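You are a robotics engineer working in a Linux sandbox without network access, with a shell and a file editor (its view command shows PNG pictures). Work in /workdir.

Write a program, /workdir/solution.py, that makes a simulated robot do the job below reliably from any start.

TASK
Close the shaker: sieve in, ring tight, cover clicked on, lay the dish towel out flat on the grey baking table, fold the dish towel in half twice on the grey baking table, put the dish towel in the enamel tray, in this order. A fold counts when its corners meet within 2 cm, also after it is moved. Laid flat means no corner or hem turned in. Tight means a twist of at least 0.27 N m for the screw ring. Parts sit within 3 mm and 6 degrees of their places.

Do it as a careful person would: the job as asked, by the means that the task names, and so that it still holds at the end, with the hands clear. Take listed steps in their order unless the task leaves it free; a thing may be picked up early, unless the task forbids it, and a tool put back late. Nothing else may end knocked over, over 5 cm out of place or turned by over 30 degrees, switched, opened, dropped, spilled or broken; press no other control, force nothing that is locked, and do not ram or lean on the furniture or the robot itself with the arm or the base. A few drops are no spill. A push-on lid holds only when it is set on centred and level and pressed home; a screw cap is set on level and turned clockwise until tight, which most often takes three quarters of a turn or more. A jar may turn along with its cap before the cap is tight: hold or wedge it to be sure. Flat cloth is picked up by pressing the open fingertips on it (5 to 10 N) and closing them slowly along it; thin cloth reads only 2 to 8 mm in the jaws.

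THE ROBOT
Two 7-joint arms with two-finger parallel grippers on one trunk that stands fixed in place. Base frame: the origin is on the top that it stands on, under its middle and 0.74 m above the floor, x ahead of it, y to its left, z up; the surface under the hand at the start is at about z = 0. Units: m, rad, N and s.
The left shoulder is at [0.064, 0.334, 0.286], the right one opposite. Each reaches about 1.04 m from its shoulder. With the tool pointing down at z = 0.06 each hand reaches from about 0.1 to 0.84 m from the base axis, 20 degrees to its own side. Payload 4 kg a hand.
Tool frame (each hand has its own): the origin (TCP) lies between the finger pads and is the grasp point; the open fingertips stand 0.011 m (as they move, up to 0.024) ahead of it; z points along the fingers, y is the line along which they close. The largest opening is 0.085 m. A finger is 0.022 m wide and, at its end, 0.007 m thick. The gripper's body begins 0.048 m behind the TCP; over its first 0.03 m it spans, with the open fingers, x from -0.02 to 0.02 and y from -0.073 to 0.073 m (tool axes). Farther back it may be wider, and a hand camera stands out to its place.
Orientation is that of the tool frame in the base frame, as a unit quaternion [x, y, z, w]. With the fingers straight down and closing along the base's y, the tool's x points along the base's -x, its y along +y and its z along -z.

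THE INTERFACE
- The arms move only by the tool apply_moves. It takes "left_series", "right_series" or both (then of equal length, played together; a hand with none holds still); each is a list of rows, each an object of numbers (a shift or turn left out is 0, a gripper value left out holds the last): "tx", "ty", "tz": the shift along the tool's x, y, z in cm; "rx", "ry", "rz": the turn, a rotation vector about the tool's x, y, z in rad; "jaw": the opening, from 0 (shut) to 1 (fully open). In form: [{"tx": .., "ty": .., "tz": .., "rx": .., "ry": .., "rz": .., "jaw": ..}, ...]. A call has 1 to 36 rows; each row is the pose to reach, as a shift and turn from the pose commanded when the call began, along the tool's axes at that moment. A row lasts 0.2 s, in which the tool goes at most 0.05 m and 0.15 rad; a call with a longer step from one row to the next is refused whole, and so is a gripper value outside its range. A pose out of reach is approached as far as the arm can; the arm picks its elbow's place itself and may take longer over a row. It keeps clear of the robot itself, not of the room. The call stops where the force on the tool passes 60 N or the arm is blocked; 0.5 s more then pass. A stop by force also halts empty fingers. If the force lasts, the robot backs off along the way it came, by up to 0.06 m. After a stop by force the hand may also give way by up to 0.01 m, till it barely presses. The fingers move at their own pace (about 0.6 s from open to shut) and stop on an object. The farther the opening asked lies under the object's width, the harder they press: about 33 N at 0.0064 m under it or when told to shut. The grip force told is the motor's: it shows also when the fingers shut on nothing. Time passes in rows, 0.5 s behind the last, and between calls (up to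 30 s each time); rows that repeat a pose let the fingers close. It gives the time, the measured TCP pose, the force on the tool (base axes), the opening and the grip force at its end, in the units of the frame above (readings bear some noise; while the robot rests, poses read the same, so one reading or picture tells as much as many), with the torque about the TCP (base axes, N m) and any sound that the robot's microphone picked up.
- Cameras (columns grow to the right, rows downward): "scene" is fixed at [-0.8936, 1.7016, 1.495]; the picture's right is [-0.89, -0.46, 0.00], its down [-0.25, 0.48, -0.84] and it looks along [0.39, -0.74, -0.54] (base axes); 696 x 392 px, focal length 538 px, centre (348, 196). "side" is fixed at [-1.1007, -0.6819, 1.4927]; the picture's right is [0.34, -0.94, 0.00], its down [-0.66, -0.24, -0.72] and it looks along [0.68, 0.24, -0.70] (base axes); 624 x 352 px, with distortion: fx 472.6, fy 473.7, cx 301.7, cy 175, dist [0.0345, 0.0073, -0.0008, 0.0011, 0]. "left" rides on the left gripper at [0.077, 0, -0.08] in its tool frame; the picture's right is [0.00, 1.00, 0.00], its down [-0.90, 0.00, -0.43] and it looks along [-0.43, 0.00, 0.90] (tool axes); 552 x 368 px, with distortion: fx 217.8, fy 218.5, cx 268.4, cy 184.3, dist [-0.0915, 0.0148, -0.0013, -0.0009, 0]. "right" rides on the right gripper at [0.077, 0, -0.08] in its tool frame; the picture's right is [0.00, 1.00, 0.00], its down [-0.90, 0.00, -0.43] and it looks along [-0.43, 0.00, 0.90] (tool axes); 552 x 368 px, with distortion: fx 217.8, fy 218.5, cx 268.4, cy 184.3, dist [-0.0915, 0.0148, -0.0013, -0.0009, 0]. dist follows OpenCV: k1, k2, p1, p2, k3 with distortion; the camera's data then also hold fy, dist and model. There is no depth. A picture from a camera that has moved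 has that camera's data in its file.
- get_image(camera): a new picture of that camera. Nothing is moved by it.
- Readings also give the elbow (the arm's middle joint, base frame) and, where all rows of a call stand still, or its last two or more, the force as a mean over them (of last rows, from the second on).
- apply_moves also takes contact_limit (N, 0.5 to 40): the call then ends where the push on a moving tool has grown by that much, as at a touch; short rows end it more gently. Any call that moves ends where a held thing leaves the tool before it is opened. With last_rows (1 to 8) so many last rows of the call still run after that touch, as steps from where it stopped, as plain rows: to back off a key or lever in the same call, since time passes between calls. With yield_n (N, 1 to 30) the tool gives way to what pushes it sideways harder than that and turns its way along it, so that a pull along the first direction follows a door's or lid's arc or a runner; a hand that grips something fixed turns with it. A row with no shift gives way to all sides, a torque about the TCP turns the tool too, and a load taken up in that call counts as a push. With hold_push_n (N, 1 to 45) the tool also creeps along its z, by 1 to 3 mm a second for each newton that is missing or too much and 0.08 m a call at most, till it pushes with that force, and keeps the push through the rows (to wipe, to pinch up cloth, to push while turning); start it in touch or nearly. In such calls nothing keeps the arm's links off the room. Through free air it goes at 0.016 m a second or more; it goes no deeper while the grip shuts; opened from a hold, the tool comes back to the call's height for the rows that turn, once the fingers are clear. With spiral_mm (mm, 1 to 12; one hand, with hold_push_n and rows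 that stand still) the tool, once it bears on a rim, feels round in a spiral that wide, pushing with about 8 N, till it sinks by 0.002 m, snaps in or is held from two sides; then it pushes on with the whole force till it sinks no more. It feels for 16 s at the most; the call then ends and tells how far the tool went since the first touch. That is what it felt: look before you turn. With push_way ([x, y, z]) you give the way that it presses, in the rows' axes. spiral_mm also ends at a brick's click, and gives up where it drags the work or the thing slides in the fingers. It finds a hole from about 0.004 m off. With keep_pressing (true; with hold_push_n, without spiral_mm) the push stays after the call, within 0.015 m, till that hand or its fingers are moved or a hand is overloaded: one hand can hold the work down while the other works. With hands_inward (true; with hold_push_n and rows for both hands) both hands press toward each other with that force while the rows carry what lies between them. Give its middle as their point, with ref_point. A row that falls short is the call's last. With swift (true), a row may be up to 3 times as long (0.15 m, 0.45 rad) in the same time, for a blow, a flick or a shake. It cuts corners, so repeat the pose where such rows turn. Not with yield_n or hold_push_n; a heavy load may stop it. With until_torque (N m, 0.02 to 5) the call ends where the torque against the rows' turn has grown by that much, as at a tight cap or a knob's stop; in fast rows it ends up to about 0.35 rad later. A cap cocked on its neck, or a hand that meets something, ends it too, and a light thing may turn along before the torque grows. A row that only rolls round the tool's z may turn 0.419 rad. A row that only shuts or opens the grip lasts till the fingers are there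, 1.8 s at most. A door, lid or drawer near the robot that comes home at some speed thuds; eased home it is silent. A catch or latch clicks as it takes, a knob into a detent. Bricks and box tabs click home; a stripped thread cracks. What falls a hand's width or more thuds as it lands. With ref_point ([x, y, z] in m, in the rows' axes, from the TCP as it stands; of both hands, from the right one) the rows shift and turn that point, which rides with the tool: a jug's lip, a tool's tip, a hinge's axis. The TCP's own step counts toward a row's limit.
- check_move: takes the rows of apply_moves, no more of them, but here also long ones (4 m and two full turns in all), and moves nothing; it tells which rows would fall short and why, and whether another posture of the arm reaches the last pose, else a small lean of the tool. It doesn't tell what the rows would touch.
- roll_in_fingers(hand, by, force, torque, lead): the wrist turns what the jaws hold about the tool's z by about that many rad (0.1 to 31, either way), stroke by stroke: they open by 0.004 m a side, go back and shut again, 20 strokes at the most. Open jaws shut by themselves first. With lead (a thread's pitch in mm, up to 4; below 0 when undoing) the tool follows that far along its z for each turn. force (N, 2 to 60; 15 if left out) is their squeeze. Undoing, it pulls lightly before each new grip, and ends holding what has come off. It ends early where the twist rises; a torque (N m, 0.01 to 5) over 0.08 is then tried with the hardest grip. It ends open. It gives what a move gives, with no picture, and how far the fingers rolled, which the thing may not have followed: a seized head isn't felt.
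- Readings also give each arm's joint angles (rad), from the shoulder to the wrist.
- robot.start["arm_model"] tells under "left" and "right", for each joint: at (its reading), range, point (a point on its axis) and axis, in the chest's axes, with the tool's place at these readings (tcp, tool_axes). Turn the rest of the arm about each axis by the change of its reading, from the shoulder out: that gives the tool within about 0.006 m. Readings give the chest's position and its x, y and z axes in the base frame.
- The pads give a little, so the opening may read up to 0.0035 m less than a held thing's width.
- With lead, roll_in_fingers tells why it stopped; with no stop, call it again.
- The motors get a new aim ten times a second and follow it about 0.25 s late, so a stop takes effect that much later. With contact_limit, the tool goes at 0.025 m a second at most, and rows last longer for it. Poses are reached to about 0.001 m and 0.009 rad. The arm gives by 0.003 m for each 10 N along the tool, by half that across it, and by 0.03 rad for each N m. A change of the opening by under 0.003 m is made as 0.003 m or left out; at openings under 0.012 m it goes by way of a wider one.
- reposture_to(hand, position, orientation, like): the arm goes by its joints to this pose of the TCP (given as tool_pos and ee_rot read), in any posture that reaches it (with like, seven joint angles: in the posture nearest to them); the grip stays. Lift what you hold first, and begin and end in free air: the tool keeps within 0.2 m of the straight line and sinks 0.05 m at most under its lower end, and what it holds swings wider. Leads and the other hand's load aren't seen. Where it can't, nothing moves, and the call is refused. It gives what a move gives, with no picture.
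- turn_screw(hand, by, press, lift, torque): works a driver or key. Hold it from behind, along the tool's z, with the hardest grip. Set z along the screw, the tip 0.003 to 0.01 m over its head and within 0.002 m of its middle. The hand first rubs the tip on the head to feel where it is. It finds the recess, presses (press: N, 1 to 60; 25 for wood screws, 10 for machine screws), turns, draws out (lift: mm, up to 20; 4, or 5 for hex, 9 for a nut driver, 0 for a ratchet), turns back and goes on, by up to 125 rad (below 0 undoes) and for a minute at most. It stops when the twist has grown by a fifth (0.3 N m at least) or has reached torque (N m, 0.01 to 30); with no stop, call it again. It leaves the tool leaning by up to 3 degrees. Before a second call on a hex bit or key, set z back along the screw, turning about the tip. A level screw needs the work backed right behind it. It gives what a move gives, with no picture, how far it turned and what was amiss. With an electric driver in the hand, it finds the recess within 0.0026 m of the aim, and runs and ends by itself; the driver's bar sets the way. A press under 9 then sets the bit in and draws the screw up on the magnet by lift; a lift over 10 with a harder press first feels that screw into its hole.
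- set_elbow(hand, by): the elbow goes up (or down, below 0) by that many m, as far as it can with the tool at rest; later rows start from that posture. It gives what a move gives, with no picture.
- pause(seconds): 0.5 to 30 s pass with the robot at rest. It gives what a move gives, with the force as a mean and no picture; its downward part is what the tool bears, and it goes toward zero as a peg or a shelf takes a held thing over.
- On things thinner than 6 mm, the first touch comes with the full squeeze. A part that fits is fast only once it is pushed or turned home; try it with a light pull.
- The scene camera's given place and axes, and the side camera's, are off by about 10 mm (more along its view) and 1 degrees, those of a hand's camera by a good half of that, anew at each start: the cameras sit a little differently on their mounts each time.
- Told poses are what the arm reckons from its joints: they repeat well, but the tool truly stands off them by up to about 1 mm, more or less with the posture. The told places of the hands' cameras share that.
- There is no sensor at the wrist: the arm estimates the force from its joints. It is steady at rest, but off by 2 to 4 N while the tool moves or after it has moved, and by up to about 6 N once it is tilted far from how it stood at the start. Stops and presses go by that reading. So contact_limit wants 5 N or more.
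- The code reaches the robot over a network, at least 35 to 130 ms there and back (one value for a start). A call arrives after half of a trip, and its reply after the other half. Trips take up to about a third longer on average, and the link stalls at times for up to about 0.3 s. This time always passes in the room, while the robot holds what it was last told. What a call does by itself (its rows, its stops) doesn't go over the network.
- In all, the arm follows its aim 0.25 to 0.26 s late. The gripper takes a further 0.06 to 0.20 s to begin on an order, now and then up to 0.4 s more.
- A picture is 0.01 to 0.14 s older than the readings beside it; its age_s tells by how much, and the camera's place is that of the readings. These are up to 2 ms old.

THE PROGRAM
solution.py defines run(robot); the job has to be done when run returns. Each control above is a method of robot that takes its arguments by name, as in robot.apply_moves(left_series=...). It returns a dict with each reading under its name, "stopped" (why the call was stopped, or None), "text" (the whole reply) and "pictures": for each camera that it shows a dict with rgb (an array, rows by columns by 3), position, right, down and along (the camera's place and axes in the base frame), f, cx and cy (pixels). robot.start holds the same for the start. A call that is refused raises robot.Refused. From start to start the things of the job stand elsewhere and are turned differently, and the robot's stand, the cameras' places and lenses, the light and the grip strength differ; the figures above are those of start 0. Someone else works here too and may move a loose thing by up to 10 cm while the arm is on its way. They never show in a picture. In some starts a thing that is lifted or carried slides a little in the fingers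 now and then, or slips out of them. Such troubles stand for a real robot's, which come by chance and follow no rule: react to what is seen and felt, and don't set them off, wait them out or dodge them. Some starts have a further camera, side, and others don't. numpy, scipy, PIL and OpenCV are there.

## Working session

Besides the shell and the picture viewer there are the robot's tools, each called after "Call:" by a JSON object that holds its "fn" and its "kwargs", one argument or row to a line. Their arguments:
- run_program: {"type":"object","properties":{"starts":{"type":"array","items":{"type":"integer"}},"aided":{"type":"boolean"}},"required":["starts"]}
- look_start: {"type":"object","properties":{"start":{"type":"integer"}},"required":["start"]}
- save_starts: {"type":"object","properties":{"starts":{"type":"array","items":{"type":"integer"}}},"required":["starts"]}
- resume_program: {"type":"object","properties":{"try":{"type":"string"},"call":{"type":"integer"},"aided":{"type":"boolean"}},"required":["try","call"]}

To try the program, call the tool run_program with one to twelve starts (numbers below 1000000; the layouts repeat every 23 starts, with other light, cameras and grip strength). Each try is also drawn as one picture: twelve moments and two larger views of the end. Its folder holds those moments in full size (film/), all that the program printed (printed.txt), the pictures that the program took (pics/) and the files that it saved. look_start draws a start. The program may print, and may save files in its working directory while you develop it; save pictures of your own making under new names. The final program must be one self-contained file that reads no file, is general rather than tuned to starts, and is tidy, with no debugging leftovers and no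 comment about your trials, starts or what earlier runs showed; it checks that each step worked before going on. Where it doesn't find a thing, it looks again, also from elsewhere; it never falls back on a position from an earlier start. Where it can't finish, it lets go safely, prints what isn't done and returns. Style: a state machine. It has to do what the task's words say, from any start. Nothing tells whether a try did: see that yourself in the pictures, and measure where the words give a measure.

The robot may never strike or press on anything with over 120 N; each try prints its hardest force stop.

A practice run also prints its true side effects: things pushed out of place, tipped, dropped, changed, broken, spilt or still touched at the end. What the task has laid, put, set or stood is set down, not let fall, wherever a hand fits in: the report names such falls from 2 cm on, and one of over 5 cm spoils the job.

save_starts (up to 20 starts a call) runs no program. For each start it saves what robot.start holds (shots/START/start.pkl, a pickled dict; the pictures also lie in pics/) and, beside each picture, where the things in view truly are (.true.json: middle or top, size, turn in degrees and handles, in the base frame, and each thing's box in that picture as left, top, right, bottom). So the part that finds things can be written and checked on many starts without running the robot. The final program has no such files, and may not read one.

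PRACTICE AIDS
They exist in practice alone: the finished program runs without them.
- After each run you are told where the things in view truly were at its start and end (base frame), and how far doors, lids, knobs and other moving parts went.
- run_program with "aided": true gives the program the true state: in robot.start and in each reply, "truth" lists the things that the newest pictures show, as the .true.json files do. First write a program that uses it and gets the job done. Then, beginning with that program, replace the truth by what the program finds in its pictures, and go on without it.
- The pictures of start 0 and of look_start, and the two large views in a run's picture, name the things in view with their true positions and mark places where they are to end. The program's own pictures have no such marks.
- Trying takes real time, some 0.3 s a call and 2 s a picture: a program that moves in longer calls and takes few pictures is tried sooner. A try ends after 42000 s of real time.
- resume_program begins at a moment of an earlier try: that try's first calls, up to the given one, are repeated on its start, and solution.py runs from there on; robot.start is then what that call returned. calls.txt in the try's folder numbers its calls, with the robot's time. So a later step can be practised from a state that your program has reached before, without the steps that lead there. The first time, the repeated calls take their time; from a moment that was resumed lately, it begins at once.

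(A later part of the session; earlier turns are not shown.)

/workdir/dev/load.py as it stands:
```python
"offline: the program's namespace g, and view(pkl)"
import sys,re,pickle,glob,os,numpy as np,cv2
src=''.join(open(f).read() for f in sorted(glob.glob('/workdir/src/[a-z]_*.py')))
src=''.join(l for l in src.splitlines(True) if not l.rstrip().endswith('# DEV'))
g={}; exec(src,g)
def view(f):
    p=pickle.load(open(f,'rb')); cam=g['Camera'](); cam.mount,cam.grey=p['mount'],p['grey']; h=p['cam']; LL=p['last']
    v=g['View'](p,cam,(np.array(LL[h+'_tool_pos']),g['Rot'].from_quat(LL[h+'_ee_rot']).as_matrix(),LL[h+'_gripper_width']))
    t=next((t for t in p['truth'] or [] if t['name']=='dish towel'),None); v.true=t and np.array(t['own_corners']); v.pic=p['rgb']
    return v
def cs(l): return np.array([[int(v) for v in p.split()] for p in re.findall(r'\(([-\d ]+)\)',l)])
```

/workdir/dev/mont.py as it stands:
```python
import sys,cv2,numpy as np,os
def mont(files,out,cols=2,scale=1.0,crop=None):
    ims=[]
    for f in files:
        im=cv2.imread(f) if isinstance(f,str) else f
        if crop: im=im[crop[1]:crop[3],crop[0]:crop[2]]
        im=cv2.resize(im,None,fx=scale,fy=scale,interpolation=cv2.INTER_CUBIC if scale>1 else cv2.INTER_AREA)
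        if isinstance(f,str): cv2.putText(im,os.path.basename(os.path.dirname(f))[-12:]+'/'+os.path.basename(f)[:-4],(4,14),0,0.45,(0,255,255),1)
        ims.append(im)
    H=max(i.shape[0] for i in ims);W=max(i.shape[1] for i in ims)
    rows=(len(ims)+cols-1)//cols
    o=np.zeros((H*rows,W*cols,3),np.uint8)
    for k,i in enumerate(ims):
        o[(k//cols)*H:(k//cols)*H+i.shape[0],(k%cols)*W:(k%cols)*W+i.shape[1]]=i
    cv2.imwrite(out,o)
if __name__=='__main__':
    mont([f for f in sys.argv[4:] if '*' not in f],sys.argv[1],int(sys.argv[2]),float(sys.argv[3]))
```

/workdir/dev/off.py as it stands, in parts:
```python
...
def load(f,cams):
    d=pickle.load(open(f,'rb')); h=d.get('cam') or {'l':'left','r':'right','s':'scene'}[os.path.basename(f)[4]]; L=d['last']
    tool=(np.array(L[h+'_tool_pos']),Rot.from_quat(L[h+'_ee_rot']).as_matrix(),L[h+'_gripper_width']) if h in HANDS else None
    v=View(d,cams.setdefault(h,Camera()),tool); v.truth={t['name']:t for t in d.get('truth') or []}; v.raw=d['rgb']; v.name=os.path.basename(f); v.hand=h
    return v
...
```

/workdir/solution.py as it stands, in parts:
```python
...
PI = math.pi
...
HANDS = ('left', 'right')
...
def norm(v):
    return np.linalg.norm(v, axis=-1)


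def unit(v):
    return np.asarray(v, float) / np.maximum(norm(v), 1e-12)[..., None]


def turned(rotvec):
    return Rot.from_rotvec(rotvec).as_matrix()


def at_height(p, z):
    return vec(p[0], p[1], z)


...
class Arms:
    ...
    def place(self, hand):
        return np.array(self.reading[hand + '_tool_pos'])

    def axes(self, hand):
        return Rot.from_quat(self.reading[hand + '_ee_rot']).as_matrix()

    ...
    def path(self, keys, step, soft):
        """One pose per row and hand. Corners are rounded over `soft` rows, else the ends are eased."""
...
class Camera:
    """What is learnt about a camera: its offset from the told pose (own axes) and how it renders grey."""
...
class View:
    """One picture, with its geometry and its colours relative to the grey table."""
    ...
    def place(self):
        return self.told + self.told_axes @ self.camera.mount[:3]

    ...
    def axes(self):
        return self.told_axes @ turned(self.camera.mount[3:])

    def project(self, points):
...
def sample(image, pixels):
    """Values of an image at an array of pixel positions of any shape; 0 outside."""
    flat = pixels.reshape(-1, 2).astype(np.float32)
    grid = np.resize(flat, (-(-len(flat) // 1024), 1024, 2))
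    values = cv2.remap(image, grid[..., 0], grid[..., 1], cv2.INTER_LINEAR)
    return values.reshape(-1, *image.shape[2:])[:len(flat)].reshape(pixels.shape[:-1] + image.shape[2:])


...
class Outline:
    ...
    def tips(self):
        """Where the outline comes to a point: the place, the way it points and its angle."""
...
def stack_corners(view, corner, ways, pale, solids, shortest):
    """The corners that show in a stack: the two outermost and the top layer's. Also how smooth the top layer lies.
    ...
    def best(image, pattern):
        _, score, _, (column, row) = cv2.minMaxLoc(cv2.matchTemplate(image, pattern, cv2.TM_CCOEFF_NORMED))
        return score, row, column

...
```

View /workdir/v/end147.png

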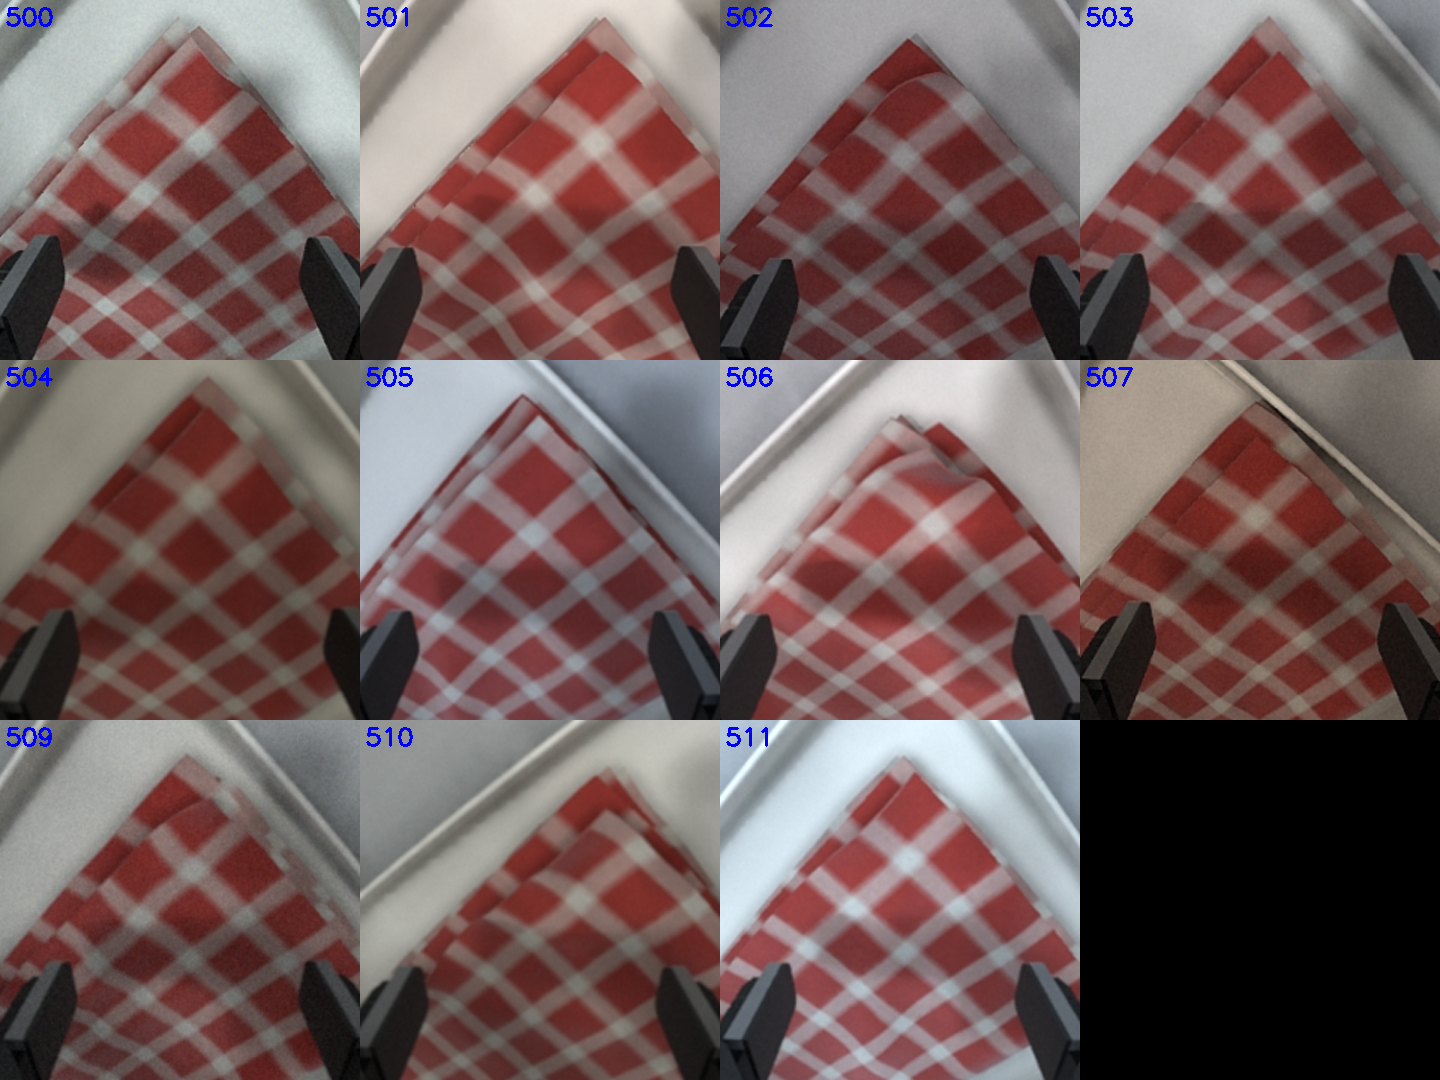

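View /workdir/runs/147_start509/film.png

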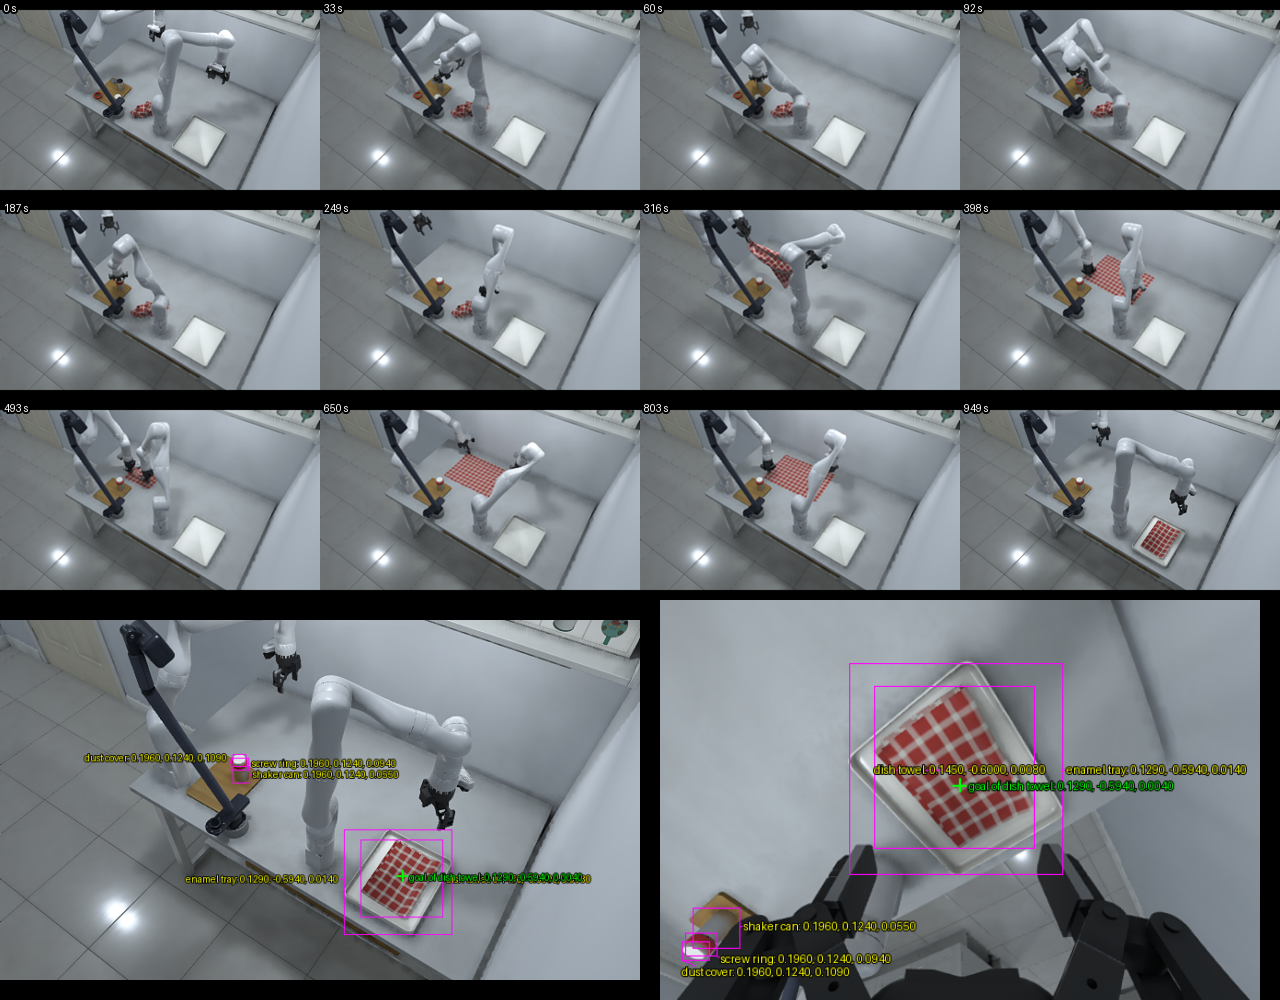

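```bash
cd /workdir; cat > dev/wiped.py <<'EOF'
import glob,re
rows=[]
for f in sorted(glob.glob('runs/1[2-4]*/log.txt')):
    last={};pend={}
    for l in open(f):
        if l.startswith('STATE'): last={};pend={}
        m=re.match(r"CORNER (\w+) .*lack ([-\d.]+) height ([-\d]+) true \('c\d', 'd', ([-\d]+), 'z', ([-\d]+)\)",l)
        if m:
            h=m.group(1); v=tuple(float(x) for x in m.groups()[1:])
            if h in pend: rows.append((pend.pop(h),v))
            last[h]=v
        m=re.match(r'WIPE (\w+)',l)
        if m and m.group(1) in last: pend[m.group(1)]=last[m.group(1)]
for a,b in sorted(rows,key=lambda r:r[0][3]): print('z %2d -> %2d   inset %3d -> %3d  lack %4.1f -> %4.1f'%(a[3],b[3],a[2],b[2],a[0],b[0]))
EOF
python3 dev/wiped.py | tail -45; cat runs/147_start502/pics/907_right.json | head -c 900; echo; tail -12 runs/147_start502/calls.txt; cat dev/match.py | head -40
```

```text
z  9 ->  8   inset  10 ->  -1  lack 18.5 ->  5.3
z  9 -> 21   inset  37 ->  13  lack 24.2 -> 13.8
z  9 ->  8   inset  17 ->  14  lack  6.8 ->  6.0
z 10 ->  1   inset  -5 ->  26  lack  5.8 -> 28.3
z 11 -> 10   inset  15 ->   4  lack 13.8 ->  5.0
z 11 -> 11   inset  -1 ->  -5  lack 17.2 -> 14.0
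z 11 ->  1   inset  24 ->   0  lack 33.8 -> 15.5
z 11 -> 10   inset   8 ->  -1  lack 11.8 ->  4.3
z 11 ->  4   inset  14 ->  -6  lack 23.3 -> 21.5
z 11 -> 18   inset  21 ->  10  lack 24.0 -> 15.8
z 12 ->  8   inset  48 ->  -5  lack 18.8 ->  8.8
z 12 ->  7   inset  15 ->  10  lack 23.8 -> 15.5
z 12 ->  1   inset   0 ->  -8  lack  7.0 -> 27.5
z 12 -> 13   inset  64 ->  56  lack  5.2 ->  7.7
z 13 ->  8   inset  38 ->  -5  lack 18.0 ->  5.7
z 13 -> 21   inset  38 ->  13  lack 26.5 -> 14.3
z 13 -> 13   inset  43 ->  32  lack 13.5 -> 10.5
z 14 -> 11   inset  14 ->  -9  lack 29.2 -> 23.2
z 14 -> 14   inset  15 ->   1  lack 13.0 ->  6.3
z 15 -> 13   inset   6 ->   0  lack 10.8 ->  5.3
z 15 -> 10   inset   8 ->  -7  lack  9.5 ->  3.7
z 17 ->  7   inset  10 ->   2  lack 28.5 -> 14.0
z 17 -> 10   inset   7 ->  -2  lack 11.5 ->  6.8
z 17 ->  5   inset  16 -> -16  lack 20.5 -> 14.0
z 18 -> 18   inset  13 ->   4  lack 15.3 -> 10.8
z 18 ->  8   inset  20 ->   4  lack 26.8 ->  7.3
z 18 ->  4   inset  25 ->  -9  lack 26.3 -> 14.7
z 18 -> 14   inset   6 ->  -2  lack 11.3 ->  7.3
z 18 ->  8   inset  23 ->   0  lack 24.8 ->  4.8
z 18 -> 18   inset   3 ->   1  lack  9.8 ->  9.5
z 18 -> 18   inset  24 -> -10  lack 26.0 -> 22.0
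z 19 -> 20   inset  26 ->  -5  lack 25.0 -> 22.8
z 19 ->  9   inset  25 ->   0  lack 28.0 ->  4.5
z 19 ->  7   inset  23 ->   2  lack 26.7 ->  5.3
z 19 -> 18   inset  12 ->   5  lack 16.0 ->  9.8
z 19 -> 19   inset  24 ->  13  lack 16.8 -> 10.3
z 20 -> 10   inset  23 ->  -3  lack 28.5 ->  6.5
z 20 -> 16   inset  20 ->   9  lack 18.0 ->  9.3
z 20 -> 12   inset  23 ->   4  lack 27.5 ->  7.3
z 20 -> 22   inset  16 -> -13  lack 18.7 -> 18.8
z 20 ->  8   inset  25 ->  -3  lack 26.0 ->  4.5
z 20 ->  9   inset  20 ->  -2  lack 27.8 ->  5.5
z 20 -> 14   inset  15 ->   2  lack 22.5 ->  8.5
z 21 -> 15   inset  28 ->  -4  lack 26.3 ->  5.0
z 23 -> 18   inset  28 ->  -3  lack 24.8 ->  8.2
{"position": [0.225, -0.5819, 0.1429], "right": [0.7501, -0.6614, -0.0052], "down": [-0.5945, -0.6778, 0.4326], "along": [-0.2897, -0.3214, -0.9016], "f": 217.8, "cx": 268.4, "cy": 184.3, "fy": 218.5, "dist": [-0.0915, 0.0148, -0.0013, -0.0009, 0], "model": "radial", "age_s": 0.108}
841 1494.6 s apply_moves
842 1499.0 s apply_moves
843 1500.0 s apply_moves
844 1503.2 s apply_moves
845 1510.4 s apply_moves
846 1511.8 s apply_moves
847 1513.0 s apply_moves
848 1515.5 s apply_moves
849 1515.6 s get_image
850 1519.3 s apply_moves
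851 1519.4 s get_image
852 1522.7 s apply_moves
import sys; sys.path.insert(0,'/workdir/dev')
from load import *
from mont import mont
globals().update({k:v for k,v in g.items() if not k.startswith('__')})
def cases(runs,survey=False):
    for d in runs:
        pics=[];pale=None;state=None;seen=set()
        for l in open(d+'/log.txt'):
            m=re.search(r' pic (p\d+[lr])',l)
            if m: pics.append(d+'/'+m.group(1)+'.pkl')
            if l.startswith('STATE'):
                state=' '.join(l.split()[1:3])
                if state.startswith('crease'):
                    o=Outline(Plan([view(p) for p in pics[-2:]],vec(0.48,0,0),(0.25,0.38))); pale=o.pale_hems(o.corners((0.012,0.07)))
            if survey and l.startswith('RECT') and state=='inspect half' and pale is not None:
                c=np.c_[np.array(eval(l.split('RECT ')[1].split(' sides')[0]))/1000,np.zeros(4)]
                v=view(pics[-2]); key=tuple(np.round(v.true.ravel(),3))
                if key in seen or norm(c[0]-c[2])>0.45: continue
                seen.add(key)
                for far in (0,1):
                    i=np.argmax(c@(2*far-1,1,0)); yield d,'half%d'%far,v,c[i],inward_ways(c,i)[::-1],pale^np.array([not far,True])
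            if l.startswith('STAGGER') and pale is not None:
                parts=re.findall(r'\[\[.*?\]\]|\[[^\[\]]*\]',l)
                yield d,state.split()[1],view(pics[-1]),np.array(eval(parts[1]))/1000,np.array(eval(parts[2])),np.array([int(x) for x in l.split()[-2:]],bool) if 'pale' in l else pale
ims=[]
for d,kind,v,corner,ways,pale in cases(sorted(sum([glob.glob('/workdir/runs/%s_*'%n) for n in sys.argv[1:]],[])),'140' in sys.argv):
    tips,match=stack_corners(v,corner+Z*0.004,ways,pale,[],0.021 if kind=='half' else CHECK); top=at_height(tips[0],0.008)
    s=np.arange(-0.025,0.09,0.001); px=v.project(top+s[:,None,None]*ways[0]+s[:,None]*ways[1])
    near=v.true[norm(v.true-corner)<0.1]; rel=(near-top)
    print(os.path.basename(d),kind,pale*1,'match %.2f gap %d'%(match,1000*norm(tips[:,None]-tips).max()),'true2d %d 3d %d'%(1000*norm((near[:,None]-near)[...,:2]).max(),1000*norm(near[:,None]-near).max()),[(*np.round(ways@r*1000).astype(int).tolist(),int(p[2]*1000)) for r,p in zip(rel,near)])
    im=cv2.resize(sample(v.pic[:,:,::-1].copy(),px),None,fx=2,fy=2)
    cv2.line(im,(50,50),(50,230),(0,255,0)); cv2.line(im,(50,50),(230,50),(0,255,0))
    for r in rel: q=(ways@r*2000+50).astype(int); cv2.circle(im,(int(q[1]),int(q[0])),3,(255,0,0),-1)
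    for r in tips[1:]: q=(ways[:,:2]@(r-top[:2])*2000+50).astype(int); cv2.circle(im,(int(q[1]),int(q[0])),5,(0,255,255),1)
    cv2.putText(im,d[-3:]+kind+' %.2f'%match,(2,222),0,0.5,(0,255,255),1); ims.append(im)
mont(ims,'/tmp/a.png',7,1.0)
```

```bash
cd /workdir; cat > dev/chk147.py <<'EOF'
import sys,glob,json,os; sys.path.insert(0,'/workdir')
from solution import *
ims=[]
for d in sorted(glob.glob('runs/%s_*'%sys.argv[1])):
    files=sorted(glob.glob(d+'/pics/*.json'),key=lambda f:int(os.path.basename(f).split('_')[0]))
    cams={}
    for f in files:
        j=json.load(open(f)); h=f.split('_')[-1][:-5]
        if h not in HANDS: continue
        n=int(os.path.basename(f).split('_')[0])
        first=h not in cams
        if not first and not (abs(j['position'][2]-0.1435)<0.0016 and n>110 and abs(j['along'][2]+0.9)<0.1): continue
        j['rgb']=cv2.imread(f[:-4]+'png')[:,:,::-1]
        v=View(j,cams.setdefault(h,Camera()))
        if first: continue
        out=unit(np.cross(v.axes[:,0],Z)*-1*[1,1,0]); corner=at_height(v.place,0.004)
        w=np.array([turned(Z*a)@-out for a in (-PI/4,PI/4)]); best=None
        for ways in (w,w[::-1]):
          for pale in ((0,0),(0,1),(1,0),(1,1)):
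            try: tips,match=stack_corners(v,corner,ways,np.array(pale,bool),[],0.021)
            except Exception as e: continue
            gap=norm(tips[:,None]-tips).max()
            if best is None or match-gap*3>best[0]-best[1]*3: best=match,gap
        if best is None: continue
        kind='tray' if h=='right' else 'L%.2f'%v.place[0]
        print(d[-3:],n,kind,'match %.2f gap %d'%(best[0],1000*best[1]))
        if best[0]<0.9 or best[1]>0.0145:
            a,b=np.mgrid[0.025:-0.075:-0.0005,0.05:-0.05:-0.0005]
            im=sample(j['rgb'][:,:,::-1].copy(),v.project(corner+a[...,None]*out+b[...,None]*np.cross(Z,out)))
            cv2.putText(im,'%s %d %s'%(d[-3:],n,kind),(2,14),0,0.5,(255,0,0),1); cv2.putText(im,'%.2f %d'%(best[0],1000*best[1]),(2,194),0,0.5,(0,255,255),1); ims.append(im)
while len(ims)%7: ims.append(0*ims[0])
cv2.imwrite('v/chk.png',np.vstack([np.hstack(ims[i:i+7]) for i in range(0,len(ims),7)]))
EOF
time python3 dev/chk147.py 147 | awk '{k=$1; if(k!=p){printf "\n%s:",k; p=k}; printf "  %s/%s %s %s;",$2,$3,$5,$7}'
```

```text
500:  258/L0.45 0.97 87;  329/L0.31 0.96 2;  332/L0.65 0.94 2;  370/tray 0.96 14;
501:  288/L0.46 0.96 102;  370/L0.31 0.96 5;  373/L0.64 0.95 2;  399/L0.30 0.95 5;  410/tray 0.95 5;
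502:  281/L0.46 0.96 80;  284/L0.37 0.74 8;  342/L0.31 0.96 13;  345/L0.65 0.92 16;  370/L0.30 0.84 13;  382/tray 0.89 23;  558/L0.31 0.84 42;  754/L0.37 0.84 11;  868/L0.30 0.94 1;  871/L0.64 0.94 5;  895/L0.30 0.93 10;  907/tray 0.95 9;
503:  249/L0.37 0.73 0;  257/L0.46 0.96 75;  267/L0.46 0.96 75;  348/L0.30 0.94 9;  351/L0.64 0.94 3;  388/tray 0.94 8;
504:  282/L0.47 0.97 80;  352/L0.31 0.96 10;  355/L0.65 0.93 3;  381/L0.31 0.94 4;  392/tray 0.95 2;
505:  249/L0.39 0.79 10;  256/L0.47 0.94 96;  258/L0.39 0.87 13;  265/L0.47 0.93 95;  267/L0.39 0.88 12;  326/L0.66 0.96 12;  351/L0.30 0.94 2;  363/tray 0.95 7;
506:  316/L0.37 0.93 11;  326/L0.45 0.96 93;  399/L0.29 0.96 8;  402/L0.63 0.96 6;  660/L0.28 0.96 7;  663/L0.62 0.95 3;  699/tray 0.90 12;  803/L0.47 0.68 109;  806/L0.39 0.96 8;  861/L0.38 0.81 10;  929/L0.31 0.92 14;  932/L0.65 0.96 16;  1022/L0.36 0.81 14;  1029/L0.44 0.97 94;  1031/L0.36 0.86 4;  1038/L0.44 0.97 96;  1040/L0.36 0.84 5;  1106/L0.45 0.97 52;  1109/L0.36 0.41 4;  1121/L0.45 0.95 62;  1124/L0.36 0.32 7;  1131/L0.45 0.91 67;  1133/L0.36 0.60 9;  1140/L0.44 0.91 66;  1142/L0.36 0.68 9;  1336/L0.45 0.92 119;  1381/L0.46 0.97 80;  1384/L0.37 0.70 18;  1392/L0.46 0.97 81;  1403/L0.46 0.97 80;  1412/L0.46 0.97 80;  1467/tray 0.83 119;  1469/L0.39 0.44 12;  1470/tray 0.96 14;  1477/L0.48 0.97 96;  1517/L0.44 0.97 86;  1528/L0.44 0.97 86;  1580/L0.29 0.95 12;  1583/L0.63 0.94 9;  1606/L0.28 0.96 9;  1617/tray 0.88 16;
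507:  215/L0.38 0.91 8;  284/L0.31 0.94 10;  287/L0.64 0.94 9;  324/tray 0.95 3;
508:  205/L0.45 0.97 79;  208/L0.37 0.79 5;  244/L0.45 0.97 76;  257/L0.36 0.95 12;  327/L0.31 0.97 17;  330/L0.65 0.95 4;  355/L0.30 0.97 20;  430/L0.44 0.96 39;  433/L0.36 0.46 3;  442/L0.44 0.96 41;  444/L0.36 0.47 6;  490/L0.45 0.97 82;  500/L0.45 0.97 82;  563/L0.32 0.95 8;  567/L0.66 0.94 6;  687/L0.47 0.87 80;  757/L0.29 0.97 7;  760/L0.65 0.97 22;  976/L0.44 0.97 75;  977/tray 0.91 81;  980/tray 0.76 20;  986/tray 0.95 100;  988/tray 0.94 7;  995/tray 0.65 119;  997/tray 0.94 21;  1004/tray 0.61 119;  1006/tray 0.95 34;  1057/L0.44 0.97 59;  1060/L0.36 0.69 19;  1068/L0.45 0.97 57;  1070/L0.36 0.69 19;  1124/L0.45 0.97 67;  1194/L0.32 0.96 6;  1197/L0.66 0.70 23;  1356/L0.45 0.97 91;  1368/L0.45 0.95 98;  1376/L0.45 0.93 99;  1435/L0.37 0.80 3;  1616/L0.44 0.97 75;
509:  217/L0.47 0.96 90;  220/L0.39 0.95 11;  277/L0.31 0.96 8;  280/L0.65 0.94 2;  305/L0.31 0.87 21;  381/L0.47 0.97 81;  382/tray 0.93 85;  385/tray 0.81 10;  426/L0.37 0.95 11;  434/L0.46 0.97 86;  436/L0.37 0.95 12;  524/L0.63 0.92 1;  561/tray 0.92 8;
510:  256/L0.45 0.97 78;  259/L0.36 0.87 13;  327/L0.29 0.96 10;  467/tray 0.96 82;  470/tray 0.89 10;  477/tray 0.97 88;  479/tray 0.74 1;  486/tray 0.97 88;  488/tray 0.74 0;  495/tray 0.97 89;  497/tray 0.78 1;  500/L0.45 0.97 86;  503/L0.37 0.81 8;  593/L0.31 0.96 4;  596/L0.65 0.96 8;  697/tray 0.93 84;  700/tray 0.77 8;  706/tray 0.90 98;  708/tray 0.96 8;  771/L0.46 0.97 64;  782/L0.46 0.97 76;  785/L0.38 0.60 11;  849/L0.28 0.97 11;  852/L0.62 0.94 3;  1016/L0.37 0.86 13;  1102/L0.66 0.96 2;  1127/L0.32 0.60 9;  1177/L0.65 0.79 8;  1308/L0.31 0.95 2;  1312/L0.66 0.97 25;  1483/L0.65 0.96 8;  1507/L0.30 0.89 11;  1519/tray 0.89 11;
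511:  236/L0.38 0.92 9;  245/L0.47 0.97 94;  316/L0.31 0.97 9;  319/L0.65 0.95 7;  356/tray 0.96 7;real	0m44.258s
user	0m43.283s
sys	0m0.396s
```

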